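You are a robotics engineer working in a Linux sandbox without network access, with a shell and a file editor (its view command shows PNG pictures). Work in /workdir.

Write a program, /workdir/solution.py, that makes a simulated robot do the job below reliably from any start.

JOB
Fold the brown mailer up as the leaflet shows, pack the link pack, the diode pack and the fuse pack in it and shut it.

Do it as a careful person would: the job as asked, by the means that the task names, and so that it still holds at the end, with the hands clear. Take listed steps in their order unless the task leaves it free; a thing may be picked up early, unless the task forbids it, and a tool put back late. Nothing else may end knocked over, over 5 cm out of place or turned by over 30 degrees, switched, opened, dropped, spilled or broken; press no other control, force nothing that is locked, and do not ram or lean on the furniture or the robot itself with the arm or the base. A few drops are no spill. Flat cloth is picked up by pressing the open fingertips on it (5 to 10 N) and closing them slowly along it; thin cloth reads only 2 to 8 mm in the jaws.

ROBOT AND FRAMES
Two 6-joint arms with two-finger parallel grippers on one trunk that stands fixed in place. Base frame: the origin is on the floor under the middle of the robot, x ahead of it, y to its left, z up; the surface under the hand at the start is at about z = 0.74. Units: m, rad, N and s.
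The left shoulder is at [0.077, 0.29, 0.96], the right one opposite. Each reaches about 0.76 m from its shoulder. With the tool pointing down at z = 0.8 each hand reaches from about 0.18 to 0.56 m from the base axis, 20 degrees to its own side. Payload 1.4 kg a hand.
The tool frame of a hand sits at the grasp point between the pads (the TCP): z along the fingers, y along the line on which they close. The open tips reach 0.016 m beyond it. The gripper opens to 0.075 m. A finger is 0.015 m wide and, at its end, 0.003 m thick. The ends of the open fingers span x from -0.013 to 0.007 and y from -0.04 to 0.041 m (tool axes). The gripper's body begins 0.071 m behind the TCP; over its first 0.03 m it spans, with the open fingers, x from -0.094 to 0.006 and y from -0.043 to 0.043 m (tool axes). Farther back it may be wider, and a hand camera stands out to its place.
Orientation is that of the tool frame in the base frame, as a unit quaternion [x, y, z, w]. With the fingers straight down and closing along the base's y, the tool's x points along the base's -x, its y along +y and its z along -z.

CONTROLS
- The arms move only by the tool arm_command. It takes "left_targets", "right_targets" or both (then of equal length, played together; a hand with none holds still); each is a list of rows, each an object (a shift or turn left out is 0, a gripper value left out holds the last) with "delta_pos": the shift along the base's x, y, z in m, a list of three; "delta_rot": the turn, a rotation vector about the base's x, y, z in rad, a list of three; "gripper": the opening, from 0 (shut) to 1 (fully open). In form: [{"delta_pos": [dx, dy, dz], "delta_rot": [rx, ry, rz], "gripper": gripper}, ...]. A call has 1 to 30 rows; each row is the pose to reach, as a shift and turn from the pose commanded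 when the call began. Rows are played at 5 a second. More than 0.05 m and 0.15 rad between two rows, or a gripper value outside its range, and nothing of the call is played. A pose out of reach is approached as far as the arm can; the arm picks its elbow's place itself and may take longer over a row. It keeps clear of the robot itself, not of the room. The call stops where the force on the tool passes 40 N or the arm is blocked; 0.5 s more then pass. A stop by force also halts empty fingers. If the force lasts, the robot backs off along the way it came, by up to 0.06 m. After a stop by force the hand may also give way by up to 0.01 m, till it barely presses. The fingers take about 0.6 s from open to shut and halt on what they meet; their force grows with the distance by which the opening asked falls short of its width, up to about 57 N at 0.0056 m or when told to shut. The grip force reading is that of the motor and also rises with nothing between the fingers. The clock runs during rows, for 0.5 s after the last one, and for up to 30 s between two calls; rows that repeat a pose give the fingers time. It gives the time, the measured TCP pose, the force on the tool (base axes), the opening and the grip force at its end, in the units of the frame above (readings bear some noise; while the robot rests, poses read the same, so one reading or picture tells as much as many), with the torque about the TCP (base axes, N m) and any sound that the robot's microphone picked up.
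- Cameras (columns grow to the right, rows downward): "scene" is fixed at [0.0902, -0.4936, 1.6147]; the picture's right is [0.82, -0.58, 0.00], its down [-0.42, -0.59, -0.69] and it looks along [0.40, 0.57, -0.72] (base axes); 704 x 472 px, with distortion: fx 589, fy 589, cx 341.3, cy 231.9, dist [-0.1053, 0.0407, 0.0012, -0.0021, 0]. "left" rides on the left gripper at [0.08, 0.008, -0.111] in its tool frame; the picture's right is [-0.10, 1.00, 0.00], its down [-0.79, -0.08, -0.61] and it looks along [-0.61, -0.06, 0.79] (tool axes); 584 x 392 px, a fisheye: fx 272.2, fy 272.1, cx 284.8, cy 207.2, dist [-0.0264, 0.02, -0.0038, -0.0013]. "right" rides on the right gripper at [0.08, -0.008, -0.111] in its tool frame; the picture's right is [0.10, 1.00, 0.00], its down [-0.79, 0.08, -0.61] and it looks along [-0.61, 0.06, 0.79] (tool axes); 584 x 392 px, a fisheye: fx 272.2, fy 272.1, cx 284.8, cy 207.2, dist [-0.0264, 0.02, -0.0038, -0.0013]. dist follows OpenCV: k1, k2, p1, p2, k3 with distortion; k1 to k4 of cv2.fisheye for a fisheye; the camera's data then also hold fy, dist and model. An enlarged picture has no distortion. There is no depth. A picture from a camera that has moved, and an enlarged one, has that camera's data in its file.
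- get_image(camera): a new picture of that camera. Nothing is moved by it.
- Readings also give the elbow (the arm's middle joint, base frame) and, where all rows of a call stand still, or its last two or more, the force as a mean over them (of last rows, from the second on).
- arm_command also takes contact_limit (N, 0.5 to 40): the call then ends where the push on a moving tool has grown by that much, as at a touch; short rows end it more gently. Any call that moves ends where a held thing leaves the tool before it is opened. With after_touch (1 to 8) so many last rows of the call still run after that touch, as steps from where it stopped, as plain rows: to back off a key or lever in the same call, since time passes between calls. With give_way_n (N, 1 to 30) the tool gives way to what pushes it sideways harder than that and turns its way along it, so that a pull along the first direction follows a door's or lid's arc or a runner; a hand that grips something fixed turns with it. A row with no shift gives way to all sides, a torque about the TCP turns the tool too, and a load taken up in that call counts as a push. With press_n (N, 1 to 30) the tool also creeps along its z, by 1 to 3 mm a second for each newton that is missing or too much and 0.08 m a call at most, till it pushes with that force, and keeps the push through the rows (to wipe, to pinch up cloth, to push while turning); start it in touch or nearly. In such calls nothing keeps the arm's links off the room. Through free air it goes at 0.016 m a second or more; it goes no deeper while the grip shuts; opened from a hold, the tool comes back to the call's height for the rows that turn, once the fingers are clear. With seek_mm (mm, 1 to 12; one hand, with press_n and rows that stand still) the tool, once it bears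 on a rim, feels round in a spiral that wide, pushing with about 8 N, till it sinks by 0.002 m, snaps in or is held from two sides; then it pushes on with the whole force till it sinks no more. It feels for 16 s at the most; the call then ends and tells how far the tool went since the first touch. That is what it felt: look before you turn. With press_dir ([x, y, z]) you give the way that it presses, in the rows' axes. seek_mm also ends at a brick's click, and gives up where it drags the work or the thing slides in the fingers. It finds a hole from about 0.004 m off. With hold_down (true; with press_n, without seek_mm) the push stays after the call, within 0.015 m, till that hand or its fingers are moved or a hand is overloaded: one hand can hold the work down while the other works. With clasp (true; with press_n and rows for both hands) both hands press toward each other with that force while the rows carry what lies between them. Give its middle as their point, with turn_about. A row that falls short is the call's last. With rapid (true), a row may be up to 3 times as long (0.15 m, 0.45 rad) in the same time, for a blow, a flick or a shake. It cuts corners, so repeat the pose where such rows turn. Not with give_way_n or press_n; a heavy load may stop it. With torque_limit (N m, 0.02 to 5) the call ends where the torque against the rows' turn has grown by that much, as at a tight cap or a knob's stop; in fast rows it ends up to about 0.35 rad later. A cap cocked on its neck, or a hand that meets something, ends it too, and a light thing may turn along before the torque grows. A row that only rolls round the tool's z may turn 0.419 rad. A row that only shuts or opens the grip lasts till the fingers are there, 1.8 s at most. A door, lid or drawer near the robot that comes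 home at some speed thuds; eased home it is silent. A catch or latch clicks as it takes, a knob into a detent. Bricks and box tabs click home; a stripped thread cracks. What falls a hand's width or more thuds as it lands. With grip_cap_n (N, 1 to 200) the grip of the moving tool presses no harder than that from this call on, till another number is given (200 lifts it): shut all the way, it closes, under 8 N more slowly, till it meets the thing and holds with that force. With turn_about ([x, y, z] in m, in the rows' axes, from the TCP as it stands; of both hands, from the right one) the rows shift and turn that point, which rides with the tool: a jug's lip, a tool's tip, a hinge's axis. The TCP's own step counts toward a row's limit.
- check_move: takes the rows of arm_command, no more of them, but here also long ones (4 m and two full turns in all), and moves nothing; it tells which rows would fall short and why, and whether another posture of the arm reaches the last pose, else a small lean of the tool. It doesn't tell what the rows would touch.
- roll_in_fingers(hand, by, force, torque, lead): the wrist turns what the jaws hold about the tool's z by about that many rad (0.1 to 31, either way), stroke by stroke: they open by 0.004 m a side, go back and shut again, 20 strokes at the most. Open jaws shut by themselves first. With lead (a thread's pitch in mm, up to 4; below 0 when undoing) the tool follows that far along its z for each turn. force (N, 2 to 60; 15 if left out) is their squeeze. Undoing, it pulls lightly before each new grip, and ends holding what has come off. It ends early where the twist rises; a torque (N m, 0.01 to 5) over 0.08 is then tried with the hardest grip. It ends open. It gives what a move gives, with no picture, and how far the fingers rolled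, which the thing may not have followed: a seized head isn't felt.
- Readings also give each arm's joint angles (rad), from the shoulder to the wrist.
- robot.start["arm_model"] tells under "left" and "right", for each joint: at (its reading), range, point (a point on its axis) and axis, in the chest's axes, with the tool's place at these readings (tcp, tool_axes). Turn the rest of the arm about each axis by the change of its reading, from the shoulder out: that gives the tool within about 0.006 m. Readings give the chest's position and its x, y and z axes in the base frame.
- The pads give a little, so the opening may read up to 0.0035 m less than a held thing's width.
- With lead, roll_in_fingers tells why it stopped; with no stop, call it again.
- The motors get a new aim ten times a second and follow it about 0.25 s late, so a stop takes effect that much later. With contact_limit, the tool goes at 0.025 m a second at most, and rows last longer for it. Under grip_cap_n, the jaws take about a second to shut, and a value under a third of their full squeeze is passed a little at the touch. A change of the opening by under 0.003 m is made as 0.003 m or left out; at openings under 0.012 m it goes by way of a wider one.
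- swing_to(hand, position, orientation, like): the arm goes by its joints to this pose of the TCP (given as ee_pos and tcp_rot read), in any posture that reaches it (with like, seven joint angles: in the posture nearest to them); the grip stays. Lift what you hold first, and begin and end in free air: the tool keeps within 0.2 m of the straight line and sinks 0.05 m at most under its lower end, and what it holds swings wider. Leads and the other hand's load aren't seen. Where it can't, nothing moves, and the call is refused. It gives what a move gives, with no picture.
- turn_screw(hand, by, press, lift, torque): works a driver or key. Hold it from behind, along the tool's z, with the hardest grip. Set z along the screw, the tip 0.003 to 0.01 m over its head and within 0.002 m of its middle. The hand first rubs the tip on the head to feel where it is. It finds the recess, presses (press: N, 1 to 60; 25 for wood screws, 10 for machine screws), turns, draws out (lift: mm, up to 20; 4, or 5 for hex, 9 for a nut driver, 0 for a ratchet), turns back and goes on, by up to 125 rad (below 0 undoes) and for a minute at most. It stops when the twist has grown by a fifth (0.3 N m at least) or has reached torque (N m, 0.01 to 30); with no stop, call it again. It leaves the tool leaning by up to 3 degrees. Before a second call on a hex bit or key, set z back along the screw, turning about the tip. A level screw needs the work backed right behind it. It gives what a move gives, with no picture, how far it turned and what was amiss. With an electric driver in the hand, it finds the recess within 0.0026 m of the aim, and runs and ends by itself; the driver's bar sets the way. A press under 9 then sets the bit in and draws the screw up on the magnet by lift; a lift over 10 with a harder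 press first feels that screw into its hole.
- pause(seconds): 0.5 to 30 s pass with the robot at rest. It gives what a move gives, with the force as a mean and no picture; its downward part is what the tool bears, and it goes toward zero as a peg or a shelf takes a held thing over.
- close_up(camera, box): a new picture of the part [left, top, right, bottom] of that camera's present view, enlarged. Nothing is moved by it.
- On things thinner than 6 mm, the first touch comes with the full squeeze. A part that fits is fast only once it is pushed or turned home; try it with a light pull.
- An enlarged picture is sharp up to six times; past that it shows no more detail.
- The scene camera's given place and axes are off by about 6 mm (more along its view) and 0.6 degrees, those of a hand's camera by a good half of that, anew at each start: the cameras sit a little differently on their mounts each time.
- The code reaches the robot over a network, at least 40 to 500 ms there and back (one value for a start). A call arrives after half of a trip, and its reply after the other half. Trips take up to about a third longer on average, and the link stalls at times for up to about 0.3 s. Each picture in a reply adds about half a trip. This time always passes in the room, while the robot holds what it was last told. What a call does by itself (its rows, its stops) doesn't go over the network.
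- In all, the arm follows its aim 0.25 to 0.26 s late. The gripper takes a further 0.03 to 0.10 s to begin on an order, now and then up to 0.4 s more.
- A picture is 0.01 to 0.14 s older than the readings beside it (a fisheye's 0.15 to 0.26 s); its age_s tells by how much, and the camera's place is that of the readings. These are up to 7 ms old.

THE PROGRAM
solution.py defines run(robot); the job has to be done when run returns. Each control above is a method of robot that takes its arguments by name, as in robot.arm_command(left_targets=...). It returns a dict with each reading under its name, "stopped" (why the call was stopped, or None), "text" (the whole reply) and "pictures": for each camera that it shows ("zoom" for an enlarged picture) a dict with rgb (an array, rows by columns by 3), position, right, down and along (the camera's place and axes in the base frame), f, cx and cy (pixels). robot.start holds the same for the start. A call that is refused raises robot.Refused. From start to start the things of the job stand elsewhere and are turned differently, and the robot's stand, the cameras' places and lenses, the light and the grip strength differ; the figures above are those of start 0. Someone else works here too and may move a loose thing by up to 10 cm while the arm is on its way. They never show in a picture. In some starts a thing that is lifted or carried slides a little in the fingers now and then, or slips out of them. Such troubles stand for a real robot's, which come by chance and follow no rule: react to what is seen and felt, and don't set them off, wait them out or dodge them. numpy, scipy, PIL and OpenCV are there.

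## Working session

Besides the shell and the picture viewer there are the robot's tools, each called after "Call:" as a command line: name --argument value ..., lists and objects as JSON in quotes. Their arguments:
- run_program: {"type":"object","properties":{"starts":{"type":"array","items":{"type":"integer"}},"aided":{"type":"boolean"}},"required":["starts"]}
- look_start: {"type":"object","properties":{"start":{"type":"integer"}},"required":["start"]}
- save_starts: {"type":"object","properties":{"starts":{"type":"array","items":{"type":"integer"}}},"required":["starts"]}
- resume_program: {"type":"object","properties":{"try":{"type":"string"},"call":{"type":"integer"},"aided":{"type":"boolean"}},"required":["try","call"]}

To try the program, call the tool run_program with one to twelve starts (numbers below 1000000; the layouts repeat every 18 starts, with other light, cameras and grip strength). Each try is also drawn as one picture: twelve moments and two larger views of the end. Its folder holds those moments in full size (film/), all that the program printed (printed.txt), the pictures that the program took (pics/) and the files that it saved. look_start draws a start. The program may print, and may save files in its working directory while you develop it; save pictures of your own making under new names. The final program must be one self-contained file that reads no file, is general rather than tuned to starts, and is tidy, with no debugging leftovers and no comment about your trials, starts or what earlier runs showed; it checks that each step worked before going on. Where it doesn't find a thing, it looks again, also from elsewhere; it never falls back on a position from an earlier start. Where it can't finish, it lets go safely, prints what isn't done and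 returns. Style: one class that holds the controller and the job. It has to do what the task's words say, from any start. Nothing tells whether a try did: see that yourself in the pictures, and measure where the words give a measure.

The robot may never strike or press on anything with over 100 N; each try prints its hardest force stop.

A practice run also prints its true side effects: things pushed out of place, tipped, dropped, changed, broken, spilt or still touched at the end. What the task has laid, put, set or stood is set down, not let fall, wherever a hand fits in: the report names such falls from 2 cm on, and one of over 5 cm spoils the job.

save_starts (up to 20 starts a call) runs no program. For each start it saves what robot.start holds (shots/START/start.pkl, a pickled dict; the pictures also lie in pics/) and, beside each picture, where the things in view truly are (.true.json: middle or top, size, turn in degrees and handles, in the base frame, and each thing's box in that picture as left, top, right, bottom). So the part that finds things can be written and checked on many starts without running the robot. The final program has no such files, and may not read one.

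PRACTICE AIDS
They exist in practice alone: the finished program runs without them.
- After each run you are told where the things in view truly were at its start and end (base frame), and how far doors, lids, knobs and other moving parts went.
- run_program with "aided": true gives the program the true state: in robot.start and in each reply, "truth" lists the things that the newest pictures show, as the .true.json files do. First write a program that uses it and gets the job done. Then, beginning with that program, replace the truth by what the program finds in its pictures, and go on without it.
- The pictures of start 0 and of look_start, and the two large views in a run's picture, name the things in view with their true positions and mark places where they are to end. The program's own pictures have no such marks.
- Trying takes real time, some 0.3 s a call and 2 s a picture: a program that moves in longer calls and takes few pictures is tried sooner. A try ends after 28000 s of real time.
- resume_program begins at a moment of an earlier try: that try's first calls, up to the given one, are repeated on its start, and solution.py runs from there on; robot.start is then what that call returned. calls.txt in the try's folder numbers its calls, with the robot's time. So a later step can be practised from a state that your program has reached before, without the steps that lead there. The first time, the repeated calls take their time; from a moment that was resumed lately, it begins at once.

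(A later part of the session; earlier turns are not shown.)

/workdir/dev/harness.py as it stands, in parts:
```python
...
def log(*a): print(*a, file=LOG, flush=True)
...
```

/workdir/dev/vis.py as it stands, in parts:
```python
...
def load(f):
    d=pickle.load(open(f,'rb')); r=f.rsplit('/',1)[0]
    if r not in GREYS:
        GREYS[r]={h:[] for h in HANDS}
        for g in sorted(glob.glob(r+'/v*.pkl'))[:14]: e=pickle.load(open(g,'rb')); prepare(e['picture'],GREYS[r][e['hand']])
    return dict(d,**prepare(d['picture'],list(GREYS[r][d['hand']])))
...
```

```bash
cd /workdir; grep -h "^  \(22[4-9]\|230\|18[4-8]\) " runs/076_start18/log.txt | cut -c1-220; echo; grep -h "^==\|LOC" runs/076_start18/log.txt | sed -n '15,40p' | cut -c1-150; for r in runs/075_start* runs/071_start*; do echo $r; grep -h " push_flap " $r/log.txt | awk '{ if ($0 ~ /g19|g20/) print }' | sed 's/ box.*\(front=\)/ \1/' | cut -c1-200; done 2>/dev/null
```

```text
  184 t395 steady R(61,85,100)e(-0,2,-7)g2.3f[0,2,18] box(1,-1)-0 back=85 lid=4 li=22 rfe=86 rbe=91 ro=1 rt=-1 ri=21 rw=2
  185 t397 push_flap L(1,239,53)e(-1,0,-2)g0.0f[-4,-2,1] box(1,-1)-0 back=84 lid=4 lfe=86 li=22 rfe=86 rbe=91 ro=1 rw=2
  186 t398 push_flap L(-2,242,4)e(-5,-2,-2)g0.0f[0,-1,3] box(1,-1)-0 back=84 lid=4 lfe=86 li=22 rfe=86 rbe=91 ro=1 rw=2
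  187 t402 push_flap L(11,139,102)e(-4,-4,3)g19.9f[5,3,-2] box(1,-1)-0 back=84 lid=4 lfe=86 lbe=86 lo=57 lt=10 li=43 rfe=86 rbe=91 rw=2
  188 t404 push_flap L(15,95,80)e(-6,-8,-1)g75.0f[0,1,5] box(1,-1)-0 back=84 lid=4 lfe=89 lbe=89 lo=86 lt=13 li=56 rfe=86 rbe=91 rw=2
  224 t474 steady L(56,89,99)e(-3,6,-8)g2.2f[7,2,13] box(-0,2)1 back=90 lid=-2 lfe=90 lbe=90 lo=90 lt=90 li=89 ri=21 rw=6
  225 t475 steady L(56,89,99)e(-4,6,-8)g2.2f[6,4,13] box(-0,2)1 back=90 lid=-2 lfe=90 lbe=90 lo=90 lt=90 li=89 ri=21 rw=6
  226 t477 push_flap R(-2,245,47)e(-5,6,-8)g0.0f[-6,0,1] box(-1,2)1 back=90 lid=-2 lfe=90 lbe=90 lo=90 lt=90 li=89 rt=-1 ri=21
  227 t479 push_flap R(-5,248,1)e(-8,4,-4)g0.0f[0,0,6] box(-1,2)1 lid=-2 lfe=90 lbe=90 lo=90 lt=90 li=89 rt=-1 ri=21
  228 t483 push_flap R(1,159,85)e(-14,16,-14)g19.6f[2,6,2] box(-1,2)1 lid=-2 lbe=90 lo=90 lt=90 li=89 rfe=84 ro=38 rt=13 ri=53 rw=6
  229 t484 steady L(56,89,99)e(-3,6,-8)g2.2f[5,3,13] box(-1,2)1 lid=-2 lbe=90 lo=90 lt=90 li=89 rfe=84 ro=38 rt=13 ri=54 rw=6
  230 t486 push_flap R(8,99,73)e(-13,-4,-9)g74.6f[-6,5,3] box(-1,7)1 lbe=90 lo=90 lt=90 li=89 lw=1 rfe=89 rbe=91 ro=81 rt=11 ri=70 rw=4

  LOC v28 [ 0.369  0.064 -1.602] 0.6s 0.98 off(-0,0)0.5 lfe=-11/-10 rfe=-11/-10
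== 7 raise the back wall call 95 t 186
  LOC v30 [ 0.362  0.067 -1.796] 4.0s 0.79 off(1,-0)1.7 BAD 
  LOC v31 [ 0.361  0.068 -0.918] 0.4s 1.00 off(1,-1)0.8 lid=1/-1 rw=8/5
== 8 fold the right back ear call 113 t 228
  LOC v32 [ 0.361  0.067 -0.399] 0.1s 0.99 off(1,0)0.3 
  LOC v33 [0.384 0.065 1.087] 0.1s 0.98 off(1,1)-0.2 
  LOC v34 [0.382 0.065 0.334] 0.3s 1.00 off(1,1)-0.5 lid=-2/4! lw=1/-3
== 9 fold the right front ear call 138 t 286
  LOC v35 [0.379 0.065 0.487] 0.1s 1.00 off(3,0)-0.6 lid=2/5 lw=0/-3
== 10 fold the left back ear call 148 t 311
  LOC v36 [0.379 0.066 0.971] 0.1s 0.97 off(1,-0)-0.1 rbe=91/85!
  LOC v37 [ 0.385  0.065 -0.635] 0.1s 1.00 off(0,-2)0.5 rbe=91/87
  LOC v38 [ 0.382  0.062 -0.051] 0.4s 0.94 off(1,1)-0.1 lid=-4/-0 rbe=91/87 rw=3/-0
== 11 fold the left front ear call 173 t 368
  LOC v39 [ 0.38   0.064 -0.059] 0.1s 0.97 off(1,-1)-0.1 li=22/18 rw=2/-3
== 12 roll in the left side call 183 t 394
  LOC v40 [ 0.379  0.066 -0.632] 0.3s 0.97 off(1,-2)0.5 lid=-0/6 lt=90/90
== 13 roll in the right side call 207 t 438
  LOC v41 [ 0.374  0.064 -0.848] 0.1s 0.99 off(1,0)-0.3 lid=-3/3! lw=-0/-4 rw=6/-1!
  LOC v42 [0.395 0.063 0.179] 0.1s 0.97 off(-0,2)0.7 lid=-3/3 lw=0/-4 rw=6/-1!
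  LOC v43 [0.393 0.069 1.59 ] 0.3s 0.95 off(2,0)0.3 lid=-2/4! lw=1/-4 rt=1/39! ri=76/72
  LOC v44 [0.394 0.068 1.862] 0.3s 0.94 off(1,1)-0.0 lw=0/-3 rt=2/38! ri=77/71
  LOC v45 [0.394 0.069 1.788] 0.3s 0.96 off(1,1)0.1 lt=90/87 lw=1/-3 rt=2/38! ri=75/72
  LOC v46 [0.393 0.069 1.924] 0.3s 0.93 off(1,3)-0.1 lid=-2/1 lt=90/85 lw=0/-3 rt=2/35! ri=79/68!
runs/075_start1
  200 t389 push_flap R(8,142,102)e(-7,-1,3)g19.9f[2,1,2] box(3,1)-0 back=89 lid=-1 rfe=87 rbe=91 ro=55 rt=10 ri=40 rw=6
  259 t510 push_flap L(9,143,98)e(-6,-0,-1)g19.9f[3,3,-1] box(-0,0)0 lid=-1 lfe=88 lbe=86 lo=55 lt=10 li=42 rbe=90 rt=84 ri=95 rw=1
runs/075_start11
  152 t334 push_flap R(13,141,101)e(-1,-2,2)g19.8f[5,1,0] box(3,-0)0 back=89 lo=1 rfe=87 rbe=88 ro=56 rt=10 ri=41 rw=7
  221 t481 push_flap L(10,142,100)e(-5,-1,1)g19.8f[5,3,-1] box(2,-1)-0 lfe=87 lbe=86 lo=53 lt=11 li=45 rbe=90 rt=89 ri=90
runs/075_start13
  173 t335 push_flap R(12,140,103)e(-3,-3,3)g20.0f[5,0,-2] box(3,1)-1 back=89 lid=-1 rfe=87 rbe=88 ro=56 rt=10 ri=41 rw=7
  231 t450 push_flap L(9,140,98)e(-5,-3,-1)g20.0f[6,1,-1] box(1,-0)-1 lfe=86 lbe=77 li=29 lw=1 rbe=90 ro=90 rt=88 ri=92 rw=1
  247 t477 push_flap L(11,140,99)e(-4,-3,-0)g20.0f[4,2,0] box(-1,-1)-0 lid=-2 lfe=86 lbe=77 li=29 lw=1 rbe=90 ro=90 rt=88 ri=92 rw=1
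  263 t504 push_flap L(9,139,99)e(-6,-4,-0)g20.0f[4,1,-2] box(-1,-0)-0 lid=-2 lfe=86 lbe=77 li=30 lw=1 rbe=90 ro=90 rt=87 ri=92 rw=1
  279 t531 push_flap L(10,140,99)e(-5,-3,0)g20.0f[5,1,-2] box(-1,-1)-0 lid=-2 lfe=86 lbe=77 li=31 lw=1 rbe=90 ro=90 rt=87 ri=92 rw=1
runs/075_start16
  150 t337 push_flap R(10,139,102)e(-5,-4,3)g19.8f[3,1,-1] box(1,-1)-0 back=87 lid=1 rfe=88 rbe=87 ro=56 rt=10 ri=43 rw=7
  211 t472 push_flap L(6,142,97)e(-8,-2,-2)g19.8f[3,2,0] box(-0,-1)0 lid=1 lfe=87 lbe=86 lo=53 lt=11 li=46 rbe=90 rt=85 ri=95 rw=1
runs/075_start6
  211 t494 push_flap R(13,141,97)e(-1,-2,-2)g20.0f[-4,5,1] box(2,0)0 back=89 lid=-1 rfe=88 rbe=86 ro=57 rt=10 ri=41 rw=7
  270 t635 push_flap L(9,143,99)e(-5,-1,0)g20.0f[4,3,-1] box(-1,-0)-0 lid=-1 lbe=86 lo=54 lt=11 li=45 rbe=90 ro=90 rt=85 ri=94 rw=1
runs/075_start7
runs/071_start0
  161 t346 push_flap R(7,160,90)e(-8,17,-10)g19.5f[1,6,2] box(3,1)-0 back=89 rfe=85 rbe=88 ro=38 rt=13 ri=53 rw=7
  262 t565 push_flap L(9,139,100)e(-6,-5,1)g19.8f[5,1,0] box(-0,-2)0 tilt1 lid=-2 lfe=34 lbe=84 li=26 rbe=90 ro=90 rt=86 ri=93 rw=1
  276 t592 push_flap L(7,138,99)e(-7,-5,0)g19.8f[5,1,-2] box(-1,-1)0 lid=-2 lfe=27 lbe=84 li=27 rbe=90 ro=90 rt=86 ri=93 rw=1
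  290 t620 push_flap L(8,139,100)e(-7,-4,1)g19.8f[4,2,-1] box(-1,-1)0 lid=-2 lfe=26 lbe=84 li=28 rbe=90 ro=90 rt=86 ri=93 rw=1
  304 t648 push_flap L(7,139,99)e(-8,-4,-1)g19.8f[5,2,-1] box(-1,-1)0 lid=-2 lfe=26 lbe=84 li=28 rbe=90 ro=90 rt=86 ri=94 rw=1
runs/071_start10
  173 t347 push_flap R(6,158,90)e(-9,14,-9)g19.6f[3,6,0] box(4,2)1 back=89 lid=1 rfe=87 rbe=85 ro=40 rt=12 ri=48 rw=8
  229 t471 push_flap L(12,141,102)e(-3,-2,3)g19.8f[6,3,-2] box(0,2)0 lid=-2 lfe=88 lbe=86 lo=57 lt=10 li=41 rbe=90 rt=80 ri=100 rw=1
runs/071_start12
  163 t330 push_flap R(9,140,102)e(-6,-3,3)g20.0f[6,-1,0] box(2,1)-1 back=89 lid=2 lw=2 rfe=87 rbe=86 ro=57 rt=10 ri=42 rw=6
  236 t486 push_flap L(6,139,99)e(-9,-4,0)g20.0f[4,3,-2] box(-2,1)-1 lfe=86 lbe=86 lo=60 lt=9 li=41 lw=-1 rbe=90 ro=90 rt=91 ri=88
runs/071_start3
  142 t292 push_flap R(6,161,93)e(-9,18,-6)g19.6f[4,6,0] box(2,1)-0 back=89 lid=1 lo=1 lw=1 rfe=87 rbe=84 ro=41 rt=12 ri=47 rw=6
  216 t442 push_flap L(11,142,102)e(-4,-1,2)g19.9f[4,2,-2] box(-0,-0)0 lfe=88 lbe=86 lo=57 lt=10 li=41 lw=-1 rbe=90 ro=90 rt=86 ri=94 rw=1
runs/071_start5
  160 t355 push_flap R(7,159,90)e(-8,16,-10)g19.7f[0,7,5] box(1,-0)0 back=92 lid=-3 rfe=87 rbe=88 ro=38 rt=13 ri=53 rw=9
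  251 t547 push_flap L(8,139,100)e(-6,-4,1)g20.1f[4,3,-1] box(-1,-1)-0 tilt1 lid=-3 lfe=31 lbe=81 li=27 lw=-1 rbe=90 ro=90 rt=90 ri=89 rw=1
  265 t575 push_flap L(9,140,100)e(-5,-3,1)g20.1f[4,1,-1] box(-2,-2)0 tilt1 lid=-3 lfe=30 lbe=81 li=27 lw=-1 rbe=90 ro=90 rt=90 ri=89 rw=1
  279 t604 push_flap L(8,138,102)e(-7,-5,2)g20.1f[4,1,-1] box(-3,-1)0 lid=-3 lfe=30 lbe=81 li=28 lw=-1 rbe=90 ro=90 rt=90 ri=90 rw=1
  293 t633 push_flap L(6,139,101)e(-9,-4,2)g20.1f[4,2,-3] box(-3,-2)-0 tilt1 lid=-3 lfe=30 lbe=81 li=28 lw=-1 rbe=90 ro=90 rt=90 ri=90 rw=1
```

```bash
cd /workdir; sed -n 150,261p src/a_geometry.py
```

```text
def sag(T, points, axes):
    """How far the arm's own weight bends each joint."""
    masses = [(1.2, (points[1] + points[2]) / 2, 2), (1., (points[2] + points[3]) / 2, 3), (.4, points[3], 3),
              (.4, points[4], 4), (.35, points[5], 5), (.5, apply(T, [-.044, 0, -.09]), 6)]
    torque = np.zeros(6)
    for mass, centre, carriers in masses:
        torque[:carriers] -= 9.81 * mass * np.cross(axes, centre - points)[:carriers, 2]
    return SAG * torque


def off_deck(T, gap):
    """A pose, moved ahead as far as it takes to keep the fingers' roots off the robot's deck."""
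    roots = apply(T, [[x, side * (gap / 2 + .026), z] for x in (.007, -.094) for side in (1, -1) for z in (-.052, -.066)])
    return shifted(T, max(0, np.minimum(.1665 - roots[:, 0], .9 - roots[:, 2]).max()))


def finger_tip(side, gap):
    """The tip of one finger in the tool frame."""
    return TIP + side * gap / 2 * Y


def upright(point, yaw=0., lean_x=0., lean_y=0., at=TIP):
    """Tool pose with the tool point `at` on `point` and the fingers leaning toward x and y."""
    R = from_vector(np.array([lean_y, -lean_x, 0]) * DEG) @ turn(Z, yaw) @ DOWN
    return pose(point - R @ at, R)


def astride(point, lean_x, lean_y, at=TIP):
    """Like upright, with the jaws closing square to x."""
    R = turn(X, lean_y) @ turn(Y, -lean_x) @ DOWN
    return pose(point - R @ at, R)


def face_grip(frame, x, y, heading):
    """Tool pose that holds a panel by its faces, with the tips at x, y of the flat blank."""
    along = turn(Z, heading) @ X
    R = np.c_[np.cross(-Z, along), -Z, along]
    return frame @ pose([x, y, CARD / 2] - R @ TIP, R)


def finger_points(gap, sides=(1, -1)):
    """Points on the fingers' faces in the tool frame."""
    z = np.linspace(.016, -.052, 35)
    levels = [-.052, -.035, -.01, .016]
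    back, thick = np.interp(z, levels, [-.085, -.05, -.027, -.005]), np.interp(z, levels, [.026, .018, .007, .003])
    return np.vstack([np.c_[.007 + u * (back - .007), side * (gap / 2 + v * thick), z]
                      for side in sides for u in np.linspace(0, 1, 5) for v in (0, 1)])


def build_panels():
    """The blank's panels: parent, a point on the crease, the crease's direction and the outline."""
    def both(half):
        return half + [(x, -y) for x, y in half[::-1]]

    ear = [(59.5, 100), (119, 100), (117.5, 126), (103, 152.5), (64, 152.5), (59.5, 148)]
    wing = [(123, 92), (223, 92), (204, 147), (168, 147), (145, 131), (130, 115), (124, 100)]
    tuck = [(288.5, 67.5), (285.8, 77.5), (278.5, 84.8), (268.5, 87.5), (230.5, 87.5)]
    panels = {'floor': (None, (0, 0), Z, both([(56.5, 103), (-56.5, 103)])),
              'front': ('floor', (-56.5, 0), Y, both([(-56.5, 100), (-121.5, 100)])),
              'back': ('floor', (56.5, 0), -Y, both([(121.8, 100), (56.5, 100)])),
              'lid': ('back', (121.8, 0), -Y, both([(230.5, 92), (121.8, 92)])),
              'tuck': ('lid', (230.5, 0), -Y, both(tuck))}
    for hand, k in SIGN.items():
        for name, parent, crease, outline in (
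                ('front ear', 'front', 100, [(-x, y) for x, y in ear[::-1]]),
                ('back ear', 'back', 100, ear),
                ('outer', 'floor', 103.2, [(-57.5, 103.2), (57.5, 103.2), (57.5, 168.3), (-57.5, 168.3)]),
                ('top', f'{hand} outer', 168.3, [(-54, 168.3), (54, 168.3), (54, 175), (-54, 175)]),
                ('inner', f'{hand} top', 175, [(-54, 175), (54, 175), (51, 237.5), (-51, 237.5)]),
                ('wing', 'lid', 92, wing)):
            panels[f'{hand} {name}'] = (parent, (0, k * crease), k * X, [(x, k * y) for x, y in outline[::k]])
    return {name: (parent, np.r_[np.array(point) / 1000, CARD / 2], axis, np.array(outline) / 1000)
            for name, (parent, point, axis, outline) in panels.items()}


CARD = .003
PANELS = build_panels()
CREASES = list(PANELS)[1:]


def panel_frames(angles):
    """Where each panel is, in the mailer's frame, with its creases bent by these angles."""
    frames = {None: np.eye(4)}
    for name, (parent, point, axis, _) in PANELS.items():
        R = turn(axis, angles.get(name, 0))
        frames[name] = frames[parent] @ pose(point - R @ point, R)
    return frames


def panel(name, **angles):
    """Frame of one panel of the left half; angles name its creases without the side."""
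    def full(short):
        short = short.replace('_', ' ')
        return short if short in PANELS else f'left {short}'

    return panel_frames({full(crease): angle for crease, angle in angles.items()})[full(name)]


def within(outline, points):
    """Which points lie inside a convex, anticlockwise outline."""
    edges = np.roll(outline, -1, 0) - outline
    normals = np.c_[edges[:, 1], -edges[:, 0]]
    return (points[:, :2] @ normals.T <= (outline * normals).sum(1)).all(1)


def against(T, frame, name, gap=0., sides=(1, -1)):
    """Moves a tool pose along a panel's normal until the fingers just touch its outer face."""
    points = apply(invert(frame) @ T, finger_points(gap, sides))
    return pose(-frame[:3, 2] * points[within(PANELS[name][3], points), 2].max()) @ T
```

```bash
cd /workdir; python3 - <<'E'
import pickle,glob,re
d=pickle.load(open('runs/076_start18/v041.pkl','rb'))
for k in ('right lid wing','lid','right back ear','brown mailer'): print(k,d['truth'].get(k))
lo={}
for f in glob.glob('runs/0[5-7]*/log.txt'):
    for l in open(f):
        if 'LOC' in l: continue
        for k,v in re.findall(r' (\w+)=(-\d+)',l): lo[k]=min(lo.get(k,0),int(v))
print(lo)
E
python3 dev/lg.py 076_start18 7 8 | head -32
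```

```text
right lid wing {'name': 'brown mailer right lid wing', 'centre': [0.433, -0.05, 0.862], 'handles': [[0.431, -0.074, 0.873]], 'moves': 'turns', 'axis': [-0.05, 0.0, -1.0], 'pivot': [0.436, -0.026, 0.86], 'now': 6.3, 'shut_open': [90.0, 0.0]}
lid {'name': 'brown mailer lid', 'centre': [0.437, 0.066, 0.861], 'moves': 'turns', 'axis': [-0.01, -1.0, 0.0], 'pivot': [0.434, 0.066, 0.806], 'now': -3.3, 'shut_open': [90.0, 0.0]}
right back ear {'name': 'brown mailer right back ear', 'centre': [0.409, -0.034, 0.773], 'handles': [[0.39, -0.033, 0.768]], 'moves': 'turns', 'axis': [0.01, 0.0, -1.0], 'pivot': [0.435, -0.034, 0.775], 'now': 91.2, 'shut_open': [90.0, 0.0]}
brown mailer {'name': 'brown mailer', 'centre': [0.378, 0.066, 0.742], 'size': [0.206, 0.113, 0.003], 'yaw': -91.0, 'tilt': 0, 'foot_top_z': [0.74, 0.743]}
{'lfe': -22, 'rfe': -22, 'lw': -13, 'lo': -2, 'lt': -1, 'rt': -6, 'lid': -11, 'rw': -22, 'lbe': -1, 'tuck': -4, 'ro': -2}
== 7 raise the back wall call 95 t 186
96 fork_wing R(177,177,91)e(1,3,-3)g59f[-5,0,1] L(-58,60,94)e(-1,-0,-2)g45f[-6,3,0] box(-0,0)0
97 fork_wing L(-60,60,44)e(-4,-0,-2)g45f[1,1,3]
98 grip L(-59,60,44)e(-2,-0,-2)g2.6f[1,1,5] box(-3,0)0 front=91
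SLACK? 99 [597. 252.]
99 fork_wing L(-45,61,143)e(2,1,-3)g2.6f[-6,1,-2] R(177,170,39)e(1,1,0)g59f[1,1,2] box(-1,1)0 tilt18 front=84
SLACK? 100 [925. 443.]
100 fork_wing R(174,112,36)e(-2,-2,3)g59f[-6,1,3]
SLACK? 101 [1113.  696.]
101 fork_wing L(-61,62,45)e(-5,2,-1)g2.6f[0,2,4] R(165,113,56)e(3,4,-7)g59f[-8,2,1] box(-7,3)0 tilt9 front=100 back=2 rw=3
102 grip R(161,111,61)e(-1,2,-2)g2.0f[-8,1,2] box(-4,2)1 tilt6 front=97 back=8 lid=12 rw=23
103 fork_wing L(-53,58,95)e(3,-2,4)g22f[0,0,-2] box(-6,3)1 tilt7 front=86 lid=10
104 raise_back L(-8,0,86)e(-0,0,-2)g0.0f[-4,4,1]
105 pin L(-14,4,0)e(-6,4,-3)g0.0f[-1,0,23] box(-5,3)1 back=21 lid=4
LOC v30 [ 0.362  0.067 -1.796] 4.0s 0.79 off(1,-0)1.7 BAD
107 raise_back R(73,115,121)e(2,1,-2)g2.1f[7,-1,-6] box(1,-0)2 back=81 lid=1 rw=10
108 raise_back R(65,116,117)e(1,2,-6)g2.1f[8,-2,6] back=84
109 unpin L(-4,-1,91)e(2,-1,2)g0.0f[0,1,-4]
110 raise_back L(-38,201,123)e(2,1,3)g0.0f[4,-1,-1] box(0,-0)2
111 take_hold R(58,116,116)e(-1,2,-7)g2.1f[5,0,8] rw=8
LOC v31 [ 0.361  0.068 -0.918] 0.4s 1.00 off(1,-1)0.8 lid=1/-1 rw=8/5
== 8 fold the right back ear call 113 t 228
114 grip_from_side L(66,140,184)e(3,2,-3)g55f[-6,-2,-1] box(1,-1)1 back=86
115 grip_from_side L(62,84,108)e(-1,1,1)g55f[1,1,2]
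116 grip L(65,84,106)e(2,1,-0)g2.2f[0,2,3] box(1,-0)-0
117 take_hold L(60,86,104)e(1,3,-3)g2.2f[8,2,13] R(58,118,120)e(2,0,3)g2.1f[4,2,-3] box(1,-1)1 back=88
118 release R(61,172,202)e(3,-1,2)g35f[-1,-3,-4]
LOC v32 [ 0.361  0.067 -0.399] 0.1s 0.99 off(1,0)0.3
121 steady L(58,86,104)e(-1,3,-3)g2.2f[6,3,13] box(1,0)0
122 grip_front R(-60,66,99)e(-1,4,-5)g34f[-4,5,0]
123 grip_front R(-60,64,41)e(-2,2,-3)g34f[1,0,3]
124 grip R(-59,63,41)e(-1,1,-3)g2.5f[1,2,4] box(0,0)0
```

```bash
cd /workdir; for f in $(grep -l "rw=-[12][0-9]\|lw=-1[0-9]\|fe=-2[0-9]" runs/0[5-7]*/log.txt | head -8); do echo $f; grep -v LOC $f | grep -o " [lr]w=-\?[0-9]*\| rfe=-\?[0-9]*" | grep "rw" | uniq | tr -d '\n' | sed 's/ rw=/ /g' | cut -c1-200; echo;  grep -v LOC $f | grep -o " lw=-\?[0-9]*" | uniq | tr -d '\n' | sed 's/ lw=/ /g' | cut -c1-200; echo; grep -v LOC $f | grep -o " rfe=-\?[0-9]*" | uniq | tr -d '\n' | sed 's/ rfe=/ /g' | cut -c1-100; echo; done
```

```text
runs/064_start12/log.txt
 4 22 23 10 7 -6


 -1 -11 -21 -15

runs/064_start3/log.txt
 4 22 9 8 7 6 7 8 7

 -1 1 2 1

 -1 -12 -20 -13 32 150 86 150 89 93 91

runs/065_start12/log.txt
 3 23 22 23 9 6 7

 -1 1 2 1 2 1 -1 3 4 3 2 1 2 -1 3 1 2 1

 -1 -12 -20 -13 31 148 85 89 90 89 85 80 95 94 95 89 91 85 86 85 86 84 80 87 89 86 89 88 89 90 85 88

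runs/075_start6/log.txt
 4 22 23 9 8 4 6 7 4 6 7 1 2 1 3 2 1 2 1 2 1 6 -2

 3 -1 5 4 1 4 -5 -9 -10 -8 -6 -4 -2 -1 -2 1

 -1 -9 -15 -10 32 151 88 90

runs/076_start22/log.txt
 4 24 23 24 11 10 9 10 12 11 9 8

 -3 1 2 3 1 2 3 1 -1

 -2 -13 -22 -14 33 144 84 83

runs/076_start25/log.txt
 4 24 11 13 12 11 14 7 -8 -22 -21 -19 -18

 1 -5 -2 -3 -2

 -1 -10 -16 -8

runs/076_start26/log.txt
 4 21 20 21 8 9 7 3 2 1 2 1 2 1 2 1 3 1 6 -8 -10 -8 -5 -4 -5 -6 -2

 -4 1 2 1 -1 1 2 1 -6 -8 -5 -4 -6 -5 -3 1

 -1 -12 -19 -13 32 148 86 85 88 90

runs/076_start35/log.txt
 3 23 22 23 10 11 10 9 14 8 50 42 34 33 43 45 41 30

 -7 -2 -1 -2 -1 -12 -13 -7 -4 -1

 -1 -12 -17 -11 -9
```

```bash
cd /workdir; grep -n "^def " src/b_vision.py; sed -n '/^def silhouette/,/^def find_blank/p' src/b_vision.py
```

```text
1:def read_camera(picture):
7:def project(lens, camera, points):
17:def sample(image, pixels, outside=0.):
21:def outline_points(outline, spacing=.005):
33:def plain_edges(outline):
45:def first_hit(frames, eye, points):
56:def silhouette(frames, eye):
73:def find_edges(view, camera, points, across, reach):
91:def carried_by(crease):
109:def stand_of(hand, errors):
115:def camera_of(view, state, play=0.):
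123:def edge_terms(view, state, play, reach):
148:def fit(views, start, spread, reaches):
172:def refit(views, before, expected):
201:def rectangle(x0, x1, y0, y1):
205:def footprint(size, margin=0.):
210:def placed(outlines, x, y, yaw):
214:def drawn(outlines, grid=GRID):
223:def square_grid(half, cell):
228:def stamp(outlines, cell=CELL):
232:def grown(mask, distance, cell=CELL):
237:def covered(image, shape):
242:def peak(image):
246:def on_grid(image, points):
252:def from_above(view, state, image, grid=GRID, height=0., outside=0.):
258:def find_blank(views, state):
267:def shadow(eye, pack, height=0.):
275:def find_obstacles(views, state, packs):
295:def pack_colour(view, name):
301:def pack_image(view, state, name, grid, height):
311:def ringed(shape, cell):
318:def match_pack(views, state, name, near, size):
331:def find_pack(views, state, name, allowed=1):
354:def prepare(picture, greys):
def silhouette(frames, eye):
    """Points on the mailer's silhouette, the outward direction across the view and the panel of each."""
    points, across, owners = [], [], []
    for index, (name, (local, directions)) in enumerate(EDGES.items()):
        F = frames[name]
        here = apply(F, local + CARD / 2 * Z)
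        outward = unit(np.cross(directions @ F[:3, :3].T, here - eye))
        facing = (outward * (np.cross(directions, Z) @ F[:3, :3].T)).sum(1)
        keep, outward = np.abs(facing) > .12, outward * np.sign(facing)[:, None]
        points.append((here + np.outer(np.sign(outward @ F[:3, 2]), CARD / 2 * F[:3, 2]))[keep])
        across.append(outward[keep])
        owners.append(np.full(keep.sum(), index))
    points, across, owners = np.vstack(points), np.vstack(across), np.concatenate(owners)
    free = np.isinf(first_hit(frames, eye, np.vstack([points + d * across for d in (.002, .006)]))).reshape(2, -1)
    return points[free.all(0)], across[free.all(0)], owners[free.all(0)]


def find_edges(view, camera, points, across, reach):
    """Looks across each silhouette point for the step from brown to grey.

    Returns how many pixels out it lies, pixels per metre, whether it was found and whether it could be seen.
    """
    pixels = project(view['lens'], camera, points)
    stride = project(view['lens'], camera, points + .001 * across) - pixels
    offsets, rows = np.arange(-reach - 2, reach + 2.01, .5), np.arange(len(points))
    line = pixels[:, None] + offsets[:, None] * unit(stride)[:, None]
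    brown, hidden = sample(view['brown'], line), sample(view['foreign'], line, 1.) > 0
    before, last, first, after = brown[:, :-7], brown[:, 3:-4], brown[:, 4:-3], brown[:, 7:]
    steps = (last > 0) & (first <= 0) & (before - after > .17) & ~hidden[:, :-7] & ~hidden[:, 7:]
    out = offsets[3:-4] + .5 * last / np.maximum(last - first, 1e-6)
    best, middle = np.where(steps, np.abs(out), np.inf).argmin(1), len(offsets) // 2
    return (np.where(steps, out, reach)[rows, best], 1000 * np.linalg.norm(stride, axis=1), steps.any(1),
            ~hidden[:, middle - 6:middle + 7].any(1))


def carried_by(crease):
    """For each panel, whether bending this crease moves it."""
    def follows(name):
        return name is not None and (name == crease or follows(PANELS[name][0]))

    return np.array([follows(name) for name in PANELS])


CARRIED = {crease: carried_by(crease) for crease in CREASES}

# Layout of the vector that the picture fit estimates: the mailer's place, its creases, and for each arm the errors
# of its joint readings, of its camera's mount and of its stand.
PLACE, BENDS = slice(0, 3), slice(3, 3 + len(CREASES))
ARM = {LEFT: slice(BENDS.stop, BENDS.stop + 18), RIGHT: slice(BENDS.stop + 18, BENDS.stop + 36)}
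UNKNOWNS = BENDS.stop + 36
ARM_SPREAD = np.r_[.012, .012, .012, .04, .04, .04, [.004] * 3, [.005] * 3, .012, .004, .002, .006, .01, .001]


def stand_of(hand, errors):
    """How the whole arm sits off its nominal place."""
    R = from_vector(errors[15:])
    return pose(errors[12:15] + SHOULDER[hand] - R @ SHOULDER[hand], R)


def camera_of(view, state, play=0.):
    """The camera's true pose, with the joints' points and axes."""
    errors = state[ARM[view['hand']]]
    T, points, axes = forward(view['hand'], view['joints'] + errors[:6] + play)
    stand, mount = stand_of(view['hand'], errors), view['mount'] @ pose(errors[6:9], from_vector(errors[9:12]))
    return stand @ T @ mount, apply(stand, points), axes @ stand[:3, :3].T


def edge_terms(view, state, play, reach):
    """One picture's edge errors in pixels and their derivatives by the state and by the joints' play."""
    camera, joints, axes = camera_of(view, state, play)
    base = on_table(*state[PLACE])
    frames = {name: base @ F for name, F in panel_frames(dict(zip(CREASES, state[BENDS]))).items()}
    points, across, owners = silhouette(frames, camera[:3, 3])
    out, scale, found, seen = find_edges(view, camera, points, across, reach)

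    def swing(axis, point):
        return np.cross(points - point, across) @ axis

    slopes = np.zeros((len(points), UNKNOWNS))
    slopes[:, PLACE] = np.c_[across[:, :2], DEG * swing(Z, base[:3, 3])]
    for column, name in enumerate(CREASES, BENDS.start):
        F, (_, point, axis, _) = frames[name], PANELS[name]
        slopes[:, column] = DEG * swing(F[:3, :3] @ axis, apply(F, point)) * CARRIED[name][owners]
    by_joint = -np.array([swing(axis, point) for axis, point in zip(axes, joints)]).T
    slopes[:, ARM[view['hand']]] = np.c_[by_joint, -across @ camera[:3, :3], -swing(camera[:3, :3], camera[:3, 3]),
                                         -across, -swing(np.eye(3), SHOULDER[view['hand']])]
    return out, scale[:, None] * slopes, scale[:, None] * by_joint, found, seen, owners


REACHES = (40, 32, 24, 16, 10, 6, 4, 3, 3)


def fit(views, start, spread, reaches):
    """Fits the state to the pictures, with ever shorter edge searches; spread says how far off start may be.

    Returns the state, its uncertainty, and for each picture and panel how many edge points agree and are in sight.
    """
    count = len(views)
    start, weight = np.r_[start, np.zeros(6 * count)], np.r_[spread, np.full(6 * count, .0015)] ** -2.
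    state = start.copy()
    for reach in reaches:
        terms = [edge_terms(view, state, state[UNKNOWNS + 6 * i:][:6], reach) for i, view in enumerate(views)]
        errors, found = (np.concatenate([term[i] for term in terms]) for i in (0, 3))
        slopes = np.vstack([np.c_[term[1], np.kron(np.eye(count)[i], term[2])] for i, term in enumerate(terms)])
        step = np.zeros(len(state))
        for _ in range(4):
            trust = found / (1 + ((errors - slopes @ step) / (reach / 4)) ** 2) / max(1.5, reach / 2) ** 2
            normal = slopes.T @ (trust[:, None] * slopes) + np.diag(weight)
            step = np.linalg.solve(normal, slopes.T @ (trust * errors) - weight * (state - start))
        state += step
    agree = np.array([np.bincount(owners, hit & seen & (np.abs(out) < 2), len(PANELS))
                      for out, _, _, hit, seen, owners in terms])
    in_sight = np.array([np.bincount(owners, seen, len(PANELS)) for *_, seen, owners in terms])
    return state[:UNKNOWNS], np.sqrt(np.diag(np.linalg.inv(normal)))[:UNKNOWNS], agree, in_sight


def refit(views, before, expected):
    """The state after a step that was to bend some creases to the expected angles, and the share of edges that agree.

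    The fit starts from several outcomes of the step and, while the edges disagree, from ever more distant places.
    """
    spread = np.r_[.015, .015, 4, [8 if crease in ('back', 'lid') else 3 for crease in CREASES],
                   np.full(UNKNOWNS - BENDS.stop, 1e-5)]
    changed = [BENDS.start + CREASES.index(crease) for crease in expected]
    spread[changed], random, best = 10, np.random.default_rng(0), (-np.inf,)
    for attempt in range(60):
        start = (before if attempt < 4 or attempt % 2 else best[2]).copy()
        share = (1, .7, .35, 0)[attempt] if attempt < 4 else random.choice([1, 1, .5, 0], len(changed))
        start[changed] = before[changed] + share * (list(expected.values()) - before[changed])
        if attempt >= 4:
            start[PLACE] += random.normal(size=3) * [.001, .001, .2] * (attempt if attempt % 2 else 12)
            start[BENDS] += random.normal(size=len(CREASES)) * 1.5 * spread[BENDS] * (attempt % 4 == 0)
        state, _, agree, in_sight = fit(views, start, spread, REACHES)
        score = 1.3 * agree.sum() - in_sight.sum() - 6 * (attempt > 0)
        best = max(best, (score, agree.sum() / max(in_sight.sum(), 60), state), key=lambda result: result[0])
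        if best[1] > .9 and (attempt >= 3 or not expected):
            break
    return best[2], best[1]


CELL = .004
GRID = np.stack(np.meshgrid(np.arange(.05, .85, CELL), np.arange(-.55, .65, CELL), indexing='ij'), -1)
BLANK = [outline for *_, outline in PANELS.values()]


def rectangle(x0, x1, y0, y1):
    return np.array([[x0, y0], [x1, y0], [x1, y1], [x0, y1]])


def footprint(size, margin=0.):
    x, y = np.array(size[:2]) / 2 + margin
    return rectangle(-x, x, -y, y)


def placed(outlines, x, y, yaw):
    return [outline @ turn(Z, yaw)[:2, :2].T + [x, y] for outline in outlines]


def drawn(outlines, grid=GRID):
    """The cells of a grid that convex outlines cover."""
    image = np.zeros(grid.shape[:2], np.uint8)
    for outline in outlines:
        cells = (outline - grid[0, 0]) / (grid[1, 1] - grid[0, 0])
        cv2.fillConvexPoly(image, np.round(cells[:, ::-1] * 16).astype(np.int32), 1, shift=4)
    return image.astype(np.float32)


def square_grid(half, cell):
    steps = np.arange(-round(half / cell), round(half / cell) + 1) * cell
    return np.stack(np.meshgrid(steps, steps, indexing='ij'), -1)


def stamp(outlines, cell=CELL):
    return drawn(outlines, square_grid(np.abs(np.vstack(outlines)).max() + cell, cell))


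def grown(mask, distance, cell=CELL):
    size = 2 * round(distance / cell) + 1
    return cv2.dilate(mask.astype(np.float32), cv2.getStructuringElement(cv2.MORPH_ELLIPSE, (size, size)))


def covered(image, shape):
    """For each cell, the sum of the image under a shape laid there."""
    return cv2.filter2D(image.astype(np.float32), -1, shape, borderType=cv2.BORDER_CONSTANT)


def peak(image):
    return np.unravel_index(image.argmax(), image.shape)


def on_grid(image, points):
    """The values of an image over the table at these points."""
    cells = (np.asarray(points)[..., :2] - GRID[0, 0]) / CELL
    return map_coordinates(image, [cells[..., 0], cells[..., 1]], order=0, mode='nearest')


def from_above(view, state, image, grid=GRID, height=0., outside=0.):
    """A picture's values on a level grid over the table."""
    points = np.dstack([grid, np.full(grid.shape[:2], TABLE + height)])
    return sample(image, project(view['lens'], camera_of(view, state)[0], points), outside)


def find_blank(views, state):
```

```bash
cd /workdir; cat src/f_packs.py; python3 dev/lg.py 076_start24 0 2 | cut -c1-170 | head -70
```

```text
    # ------------------------------------------------------------------ the table and the packs

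    def drag(self, keys, shifts, force, pull):
        """Presses fingertips on a flat thing and, if it is there, draws each of them over the table by its shift."""
        self.move({hand: [(shifted(T, z=.008), 0), shifted(T, z=.004), (T, 0, -2 * Z), (T, 0, -force * Z)]
                   for hand, T in keys.items()}, step=.015)
        if all(self.tip(hand)[2] > apply(T, TIP)[2] - .007 for hand, T in keys.items()):
            ends = {hand: self.tip(hand) + shifts[hand] for hand in keys}
            pushes = {hand: pull * unit(shifts[hand]) - force * Z for hand in keys}
            self.move({hand: [(T, 0, pushes[hand]), shifted(T, *shifts[hand])] for hand, T in keys.items()}, step=.008)
            for _ in range(2):
                self.move({hand: shifted(self.aimed(hand), *np.clip(ends[hand] - self.tip(hand), -.015, .015)[:2])
                           for hand in keys}, step=.008)
        self.move({hand: [(self.here(hand), 0, SLACK), shifted(self.here(hand), z=.06)] for hand in keys}, step=.015)

    def pack_cells(self, *names):
        packs = [self.packs[name] for name in names if self.packs[name]]
        return drawn([placed([footprint(size)], *place)[0] for *place, size in packs])

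    def work_room(self, x, y):
        """The cells that the blank and the fingers need for folding at this place."""
        return drawn(placed([*BLANK, FLAP_ROOM, FORK_ROOM], x, y, 0) + placed([FLAP_ROOM], TRAY_X, y, 0))

    def choose_site(self):
        """Picks the place for folding: in easy reach of both arms and clear of other things."""
        obstacles, packs = self.obstacles * (GRID[..., 0] > .25), self.pack_cells(*PACKS)

        def cost(place):
            room = self.work_room(*place)
            crowded = (obstacles * np.maximum(room, drawn(placed([ELBOW_ROOM], *place, 0)))).sum()
            return crowded + .05 * (packs * room).sum() + 200 * np.linalg.norm(np.subtract(place, (.375, .055)))

        places = [(x, y) for x in np.arange(.34, .381, .004) for y in np.arange(.01, .091, .005)]
        self.site = on_table(*min(places, key=cost), 0)

    def clear_site(self):
        """Slides the packs out of the blank's way and the fingers'."""
        self.choose_site()
        way = [place_of(blend(self.mailer(), self.site, share)) for share in np.linspace(0, 1, 8)]
        swept = [outline for place in way for outline in placed(BLANK, *place)] + placed([BEHIND_LID], *way[-1])
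        room = np.maximum(self.work_room(*self.site[:2, 3]), drawn(swept))
        for _ in range(7):
            for name in PACKS:
                self.search(name)
            crowding = {name: (self.pack_cells(name) * room).sum() for name in PACKS}
            plans = [(*self.plan_slide(name, room), name) for name in PACKS if crowding[name] > 3]
            plans = [plan for plan in plans if plan[1] is not None]
            if not plans:
                return
            _, way, name = min(plans, key=lambda plan: plan[0])
            self.slide(name, *way)

    def hand_for(self, y):
        return LEFT if y > self.site[1, 3] else RIGHT

    def grasp(self, pack):
        """A base-frame pose in which the hand on its side can take a pack by its long sides, or None."""
        x, y, yaw, size = pack
        hand = self.hand_for(y)
        poses = [on_table(x, y, yaw + flip) @ upright([.003, 0, size[2] - .01], 0, 33) for flip in (0, 180)]
        poses = [T for T in poses if self.reachable(hand, T) and self.reachable(hand, shifted(T, z=.07))
                 and SIGN[hand] * (apply(T, CAMERA)[1] - self.site[1, 3]) > .185]
        return max(poses, key=lambda T: inverse(hand, T)[1], default=None)

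    def plan_slide(self, name, room):
        """Cost and way (hand, fingertip pose, shift) of the best slide of a pack off these cells and into reach."""
        x, y, yaw, size = self.packs[name]
        hand = self.hand_for(y)
        mailer = BLANK if self.bend('back') < 45 else [footprint((.15, .24))]
        others = self.pack_cells(*set(PACKS) - {name}) + drawn(placed(mailer, *self.state[PLACE]))
        shape = stamp(placed([footprint(size, .005)], 0, 0, yaw))
        bumps = covered(self.obstacles + .3 * others, shape)
        shifts = square_grid(.2, .008).reshape(-1, 2)
        paths = on_grid(bumps, np.linspace(0, 1, 25)[:, None, None] * shifts + [x, y])
        costs = (paths.max(0) + paths[-1] + .5 * on_grid(covered(room, shape), shifts + [x, y])
                 + 60 * np.linalg.norm(shifts, axis=1)
                 + 400 * np.maximum(0, np.linalg.norm(shifts + [x, y] - SHOULDER[hand][:2], axis=1) - .56))
        heading = np.arctan2(y - SHOULDER[hand][1], x - SHOULDER[hand][0]) / DEG
        near_end = ((np.array(size[:2]) / 2 - .011) / (np.abs(turn(Z, heading - yaw)[:2, 0]) + 1e-6)).min()
        presses = [on_table(x, y, heading) @ upright([-back, 0, size[2]], 0, lean)
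                   for back in (0, near_end) for lean in (10, 20, 0, 30, 38, -10, 45)]
        presses = [T for T in presses if self.reachable(hand, T) and self.reachable(hand, shifted(T, z=.07))]
        unreached = 5 if room.any() else 100
        best = (np.inf, None)
        for cost, shift in sorted(zip(costs, map(tuple, shifts))):
            if cost >= best[0]:
                break
            nearer = np.add(shift, .015 * unit(np.array(shift)))
            press = next((T for T in presses if self.reachable(hand, shifted(T, *shift))), None)
            if press is not None:
                cost += unreached * any(self.grasp((x + dx, y + dy, yaw, size)) is None for dx, dy in (shift, nearer))
                best = min(best, (cost, (hand, press, shift) if any(shift) else None), key=lambda plan: plan[0])
        return best

    def hover(self, hand, name, T, gap):
        """Goes over a pose at a pack and looks again; gives the pose as it now is, or None if the pack has gone."""
        self.frame, before = pose([0, 0, TABLE]), self.packs[name]
        T = invert(self.frame) @ T
        high = max(.07, min(.14, self.tip(hand)[2] - T[2, 3]))
        self.travel({hand: [(sided(hand, shifted(T, z=z)), gap) for z in (high, .07)]}, hold=2)
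        self.packs[name] = now = find_pack([self.view(hand)], self.state, name)
        if now is None or np.hypot(*np.subtract(now[:2], before[:2])) > .025:
            return None
        turned = (now[2] - before[2] + 90) % 180 - 90
        T = pose([*now[:2], 0], turn(Z, turned)) @ pose([-before[0], -before[1], 0]) @ T
        return sided(hand, T) if abs(turned) < 20 else None

    def slide(self, name, hand, press, shift):
        """Draws a pack over the table with the shut fingertips on its top."""
        T = self.hover(hand, name, press, 0)
        if T is not None:
            self.drag({hand: T}, {hand: np.array([shift[0], SIGN[hand] * shift[1], 0])}, 3, 1)
            self.packs[name] = find_pack([self.view(hand)], self.state, name)
        self.rest(hand)

    def search(self, name):
        """Looks for a pack whose place isn't known, from one spot after another."""
        for T in SEARCH * 2:
            for hand in sorted(HANDS, key=lambda hand: -SIGN[hand] * SLOTS[name]):
                if self.packs[name]:
                    return
                self.frame = self.site
                self.travel({hand: (T, 0)}, hold=2)
                self.packs[name] = find_pack([self.view(hand)], self.state, name)
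                self.rest(hand)
        if not self.packs[name]:
            raise RuntimeError(f'the {name} was not found')

    def is_packed(self, name):
        x, y, _ = apply(invert(self.mailer()), [*self.packs[name][:2], TABLE])
        return abs(x) < .04 and abs(y) < .085

    def pack(self, name):
        """Puts one pack in the tray and sees that it lies there."""
        self.let_go()
        for _ in range(8):
            self.shift_tray(.05)
            self.search(name)
            if self.is_packed(name):
                return
            grasp = self.grasp(self.packs[name])
            if grasp is None:
                way = self.plan_slide(name, np.zeros(GRID.shape[:2]))[1]
                if way is None:
                    break
                self.slide(name, *way)
                continue
            hand = self.hand_for(self.packs[name][1])
            T = self.hover(hand, name, grasp, JAWS)
            try:
                if T is not None:
                    self.carry(hand, name, T)
            except RuntimeError:
                self.carrying = False
                self.withdraw(hand)
                self.packs[name] = find_pack([self.view(hand)], self.state, name)
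            self.look(hand)
        raise RuntimeError(f'the {name} could not be packed')

    def holds_pack(self, hand):
        return .012 < self.gap(hand) < .052

    def carry(self, hand, name, T):
        """Takes a pack and lays it in the tray; if that fails time and again, it is put back."""
        frame = self.frame
        self.move({hand: [shifted(T, z=.03), shifted(T, z=.012), shifted(T, z=.005), T]}, step=.02)
        self.move({hand: (T, 0)}, hold=4, grip_cap_n=22)
        for _ in range(3):
            if not self.holds_pack(hand):
                raise RuntimeError('the pack is not in the grip')
            try:
                return self.lay_in(hand, name)
            except RuntimeError:
                self.wait(1)
        self.frame = frame
        self.travel({hand: [shifted(self.here(hand), z=.08), shifted(T, z=.1)]})
        self.move({hand: [shifted(T, z=.012), shifted(T, z=.004)]}, step=.02)
        raise RuntimeError('the pack would not go in')

    def lay_in(self, hand, name):
        y = SIGN[hand] * SLOTS[name]
        end = astride([.007, y, .0125 + .076 * abs(y)], 33, 190 * y)
        self.carrying, self.frame = True, self.mailer()
        T = self.here(hand)
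        self.move({hand: shifted(T, z=.04)}, step=.02)
        self.travel({hand: [shifted(T, z=max(.04, .095 - apply(T, TIP)[2])), shifted(end, -.05, .2 - y, .095)]})
        if not self.locate([self.view(OTHER[hand])], {}):
            raise RuntimeError('the tray was not recognised')
        if not self.holds_pack(hand):
            raise RuntimeError('the pack has slipped out')
        self.travel({hand: shifted(end, -.03, -.3 * y, .095)})
        self.move({hand: [shifted(end, -.008, -.25 * y, .075), shifted(end, 0, -.15 * y, .025), shifted(end, z=.008),
                          end]}, step=.02, hold=1)
        self.carrying = False
        self.move({hand: (end, self.gap(hand) + .009)}, hold=2)
        self.move({hand: [shifted(end, z=.02), shifted(end, -.008, -.25 * y, .07), shifted(end, -.035, -.3 * y, .11)]},
                  step=.025)
        self.travel({hand: (OVER_TRAY, JAWS)}, hold=2)
        self.packs[name] = find_pack([self.view(hand)], self.state, name)
== 0 find the blank call 0 t 0
1 t2 survey L(-83,161,165)e(2,1,5)g0.0f[3,1,3] R(-84,158,165)e(1,-2,5)g0.0f[4,-2,1]
4 t6 survey L(-7,176,86)e(-2,1,-4)g0.0f[0,-2,3] R(-6,174,87)e(-1,-1,-3)g0.0f[-1,0,3]
SLACK? 7 [1346.  960.]
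7 t9 survey L(34,173,70)e(-1,-2,-0)g0.0f[-7,1,0] R(34,175,70)e(-1,0,-0)g0.0f[-8,4,-1]
10 t14 survey L(-35,77,98)e(-0,2,-2)g0.0f[-1,1,2] R(-34,76,99)e(1,1,-1)g0.0f[0,0,2]
13 t19 survey L(45,165,90)e(0,0,0)g0.0f[7,0,-1] R(46,165,90)e(1,-0,0)g0.0f[6,-1,-1]
16 t22 survey L(35,137,82)e(-0,2,2)g0.0f[5,-1,-2] R(36,135,84)e(1,-0,4)g0.0f[6,-3,-2]
19 t26 survey L(-44,149,132)e(1,-1,2)g0.0f[-1,-1,-4] R(-46,150,132)e(-1,-0,2)g0.0f[0,-2,-3]
survey [0.434 0.15  1.61 ] {'link pack': [0.566, -0.15, 6.0], 'diode pack': [0.618, -0.053, 42.0], 'fuse pack': None}
== 1 make room call 21 t 26
site [0.34 0.09 0.  ]
22 search L(-1,240,148)e(-1,-0,-2)g0.0f[-6,-2,-2] box(0,0)-0
25 search R(-2,241,147)e(-2,1,-3)g0.0f[-5,2,-2]
28 search L(-35,32,128)e(-0,2,-2)g0.0f[-4,4,-2]
31 search R(-36,32,129)e(-1,2,-1)g0.0f[-4,6,-1]
34 search L(129,222,127)e(-1,2,-3)g0.0f[-6,1,0]
37 search R(130,219,127)e(-0,-1,-3)g0.0f[-7,2,-1]
40 search L(-80,201,128)e(-0,1,-2)g0.0f[-5,1,0]
43 search R(-82,202,127)e(-2,2,-3)g0.0f[-6,2,-1]
46 search L(-0,239,148)e(-0,-1,-2)g0.0f[-6,-2,-1]
49 search R(-3,240,147)e(-3,0,-3)g0.0f[-5,2,-2]
52 search L(-36,31,128)e(-1,1,-2)g0.0f[-4,4,-1]
55 search R(-36,32,129)e(-1,2,-1)g0.0f[-5,8,-1]
58 search L(128,222,127)e(-2,2,-3)g0.0f[-6,2,0]
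61 search R(130,219,128)e(-0,-1,-2)g0.0f[-6,3,-1]
64 search L(-80,202,128)e(-0,2,-2)g0.0f[-5,1,-1]
67 search R(-82,201,128)e(-2,1,-2)g0.0f[-6,3,-1]
RECOVER the fuse pack was not found
70 withdraw L(-156,160,240)e(0,-0,-1)g24f[-3,-2,-3]
71 withdraw R(-170,272,244)e(-2,1,3)g24f[1,1,-4]
LOC v31 [0.435 0.15  1.549] 0.2s 0.99 off(-1,0)0.1
site [0.34 0.09 0.  ]
75 search L(-1,240,148)e(-1,0,-2)g0.0f[-6,-2,-2] box(-1,0)0
78 search R(-3,239,147)e(-3,-1,-3)g0.0f[-6,1,-2]
81 search L(-36,31,127)e(-1,1,-3)g0.0f[-3,4,-2]
84 search R(-37,32,129)e(-2,2,-1)g0.0f[-4,7,-3]
87 search L(128,221,127)e(-2,1,-3)g0.0f[-7,1,-1]
90 search R(131,220,128)e(1,-0,-2)g0.0f[-6,3,-2]
93 search L(-80,201,128)e(0,1,-2)g0.0f[-5,1,0]
96 search R(-83,201,128)e(-3,1,-2)g0.0f[-5,2,0]
99 search L(-1,240,148)e(-1,-0,-2)g0.0f[-5,-2,-1]
102 search R(-3,239,147)e(-3,-1,-3)g0.0f[-7,1,-2]
105 search L(-35,32,127)e(-0,2,-3)g0.0f[-4,4,-2]
108 search R(-36,33,128)e(-1,3,-2)g0.0f[-4,8,-1]
111 search L(128,221,127)e(-2,1,-3)g0.0f[-5,1,-1]
114 search R(130,219,128)e(-0,-1,-2)g0.0f[-6,2,-1]
117 search L(-80,201,128)e(-0,1,-2)g0.0f[-5,1,-1]
120 search R(-82,201,128)e(-2,1,-2)g0.0f[-6,2,0]
RECOVER the fuse pack was not found
123 withdraw L(-156,159,239)e(1,-2,-1)g24f[-3,-3,-4]
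124 withdraw R(-170,273,244)e(-2,2,3)g24f[1,1,-3]
LOC v49 [0.435 0.15  1.57 ] 0.1s 1.00 off(-1,0)0.0
site [0.34 0.09 0.  ]
128 search L(-1,240,147)e(-1,-0,-3)g0.0f[-6,0,0]
131 search R(-4,240,147)e(-4,-0,-3)g0.0f[-6,2,-2]
134 search L(-35,32,127)e(-0,2,-3)g0.0f[-4,4,-1]
137 search R(-37,32,128)e(-2,2,-2)g0.0f[-4,7,-2]
140 search L(128,222,127)e(-2,2,-3)g0.0f[-5,1,-1]
slide link pack [ 0.566 -0.15   6.   ] right [ 0.008 -0.032]
143 hover R(567,153,86)e(1,3,-1)g0.0f[2,-2,2]
pack link pack [ 0.565 -0.15   9.   ] true (array([ 0.567, -0.152,  0.748]), 9.0, 0, '(124,-305,8)')
145 drag R(563,155,16)e(-2,5,-1)g0.0f[2,0,6]
146 drag R(571,178,16)e(-2,-4,-1)g0.0f[-3,-2,4] [link(577,-172,748)8,0]
147 drag R(573,187,17)e(0,-3,-0)g0.0f[10,-3,1] [link(579,-181,748)9,0]
148 drag R(573,187,17)e(3,-2,-0)g0.0f[9,-2,1]
149 drag R(574,186,75)e(0,-1,-2)g0.0f[-1,0,-3]
pack link pack [ 0.572 -0.184  9.   ] true (array([ 0.576, -0.184,  0.748]), 9.0, 0, '(132,-338,8)')
slide diode pack [ 0.618 -0.053 42.   ] right [-0.144 -0.136]
152 hover R(620,54,90)e(2,1,3)g0.0f[11,-6,2] [diod(685,-109,748)-140,0]
```

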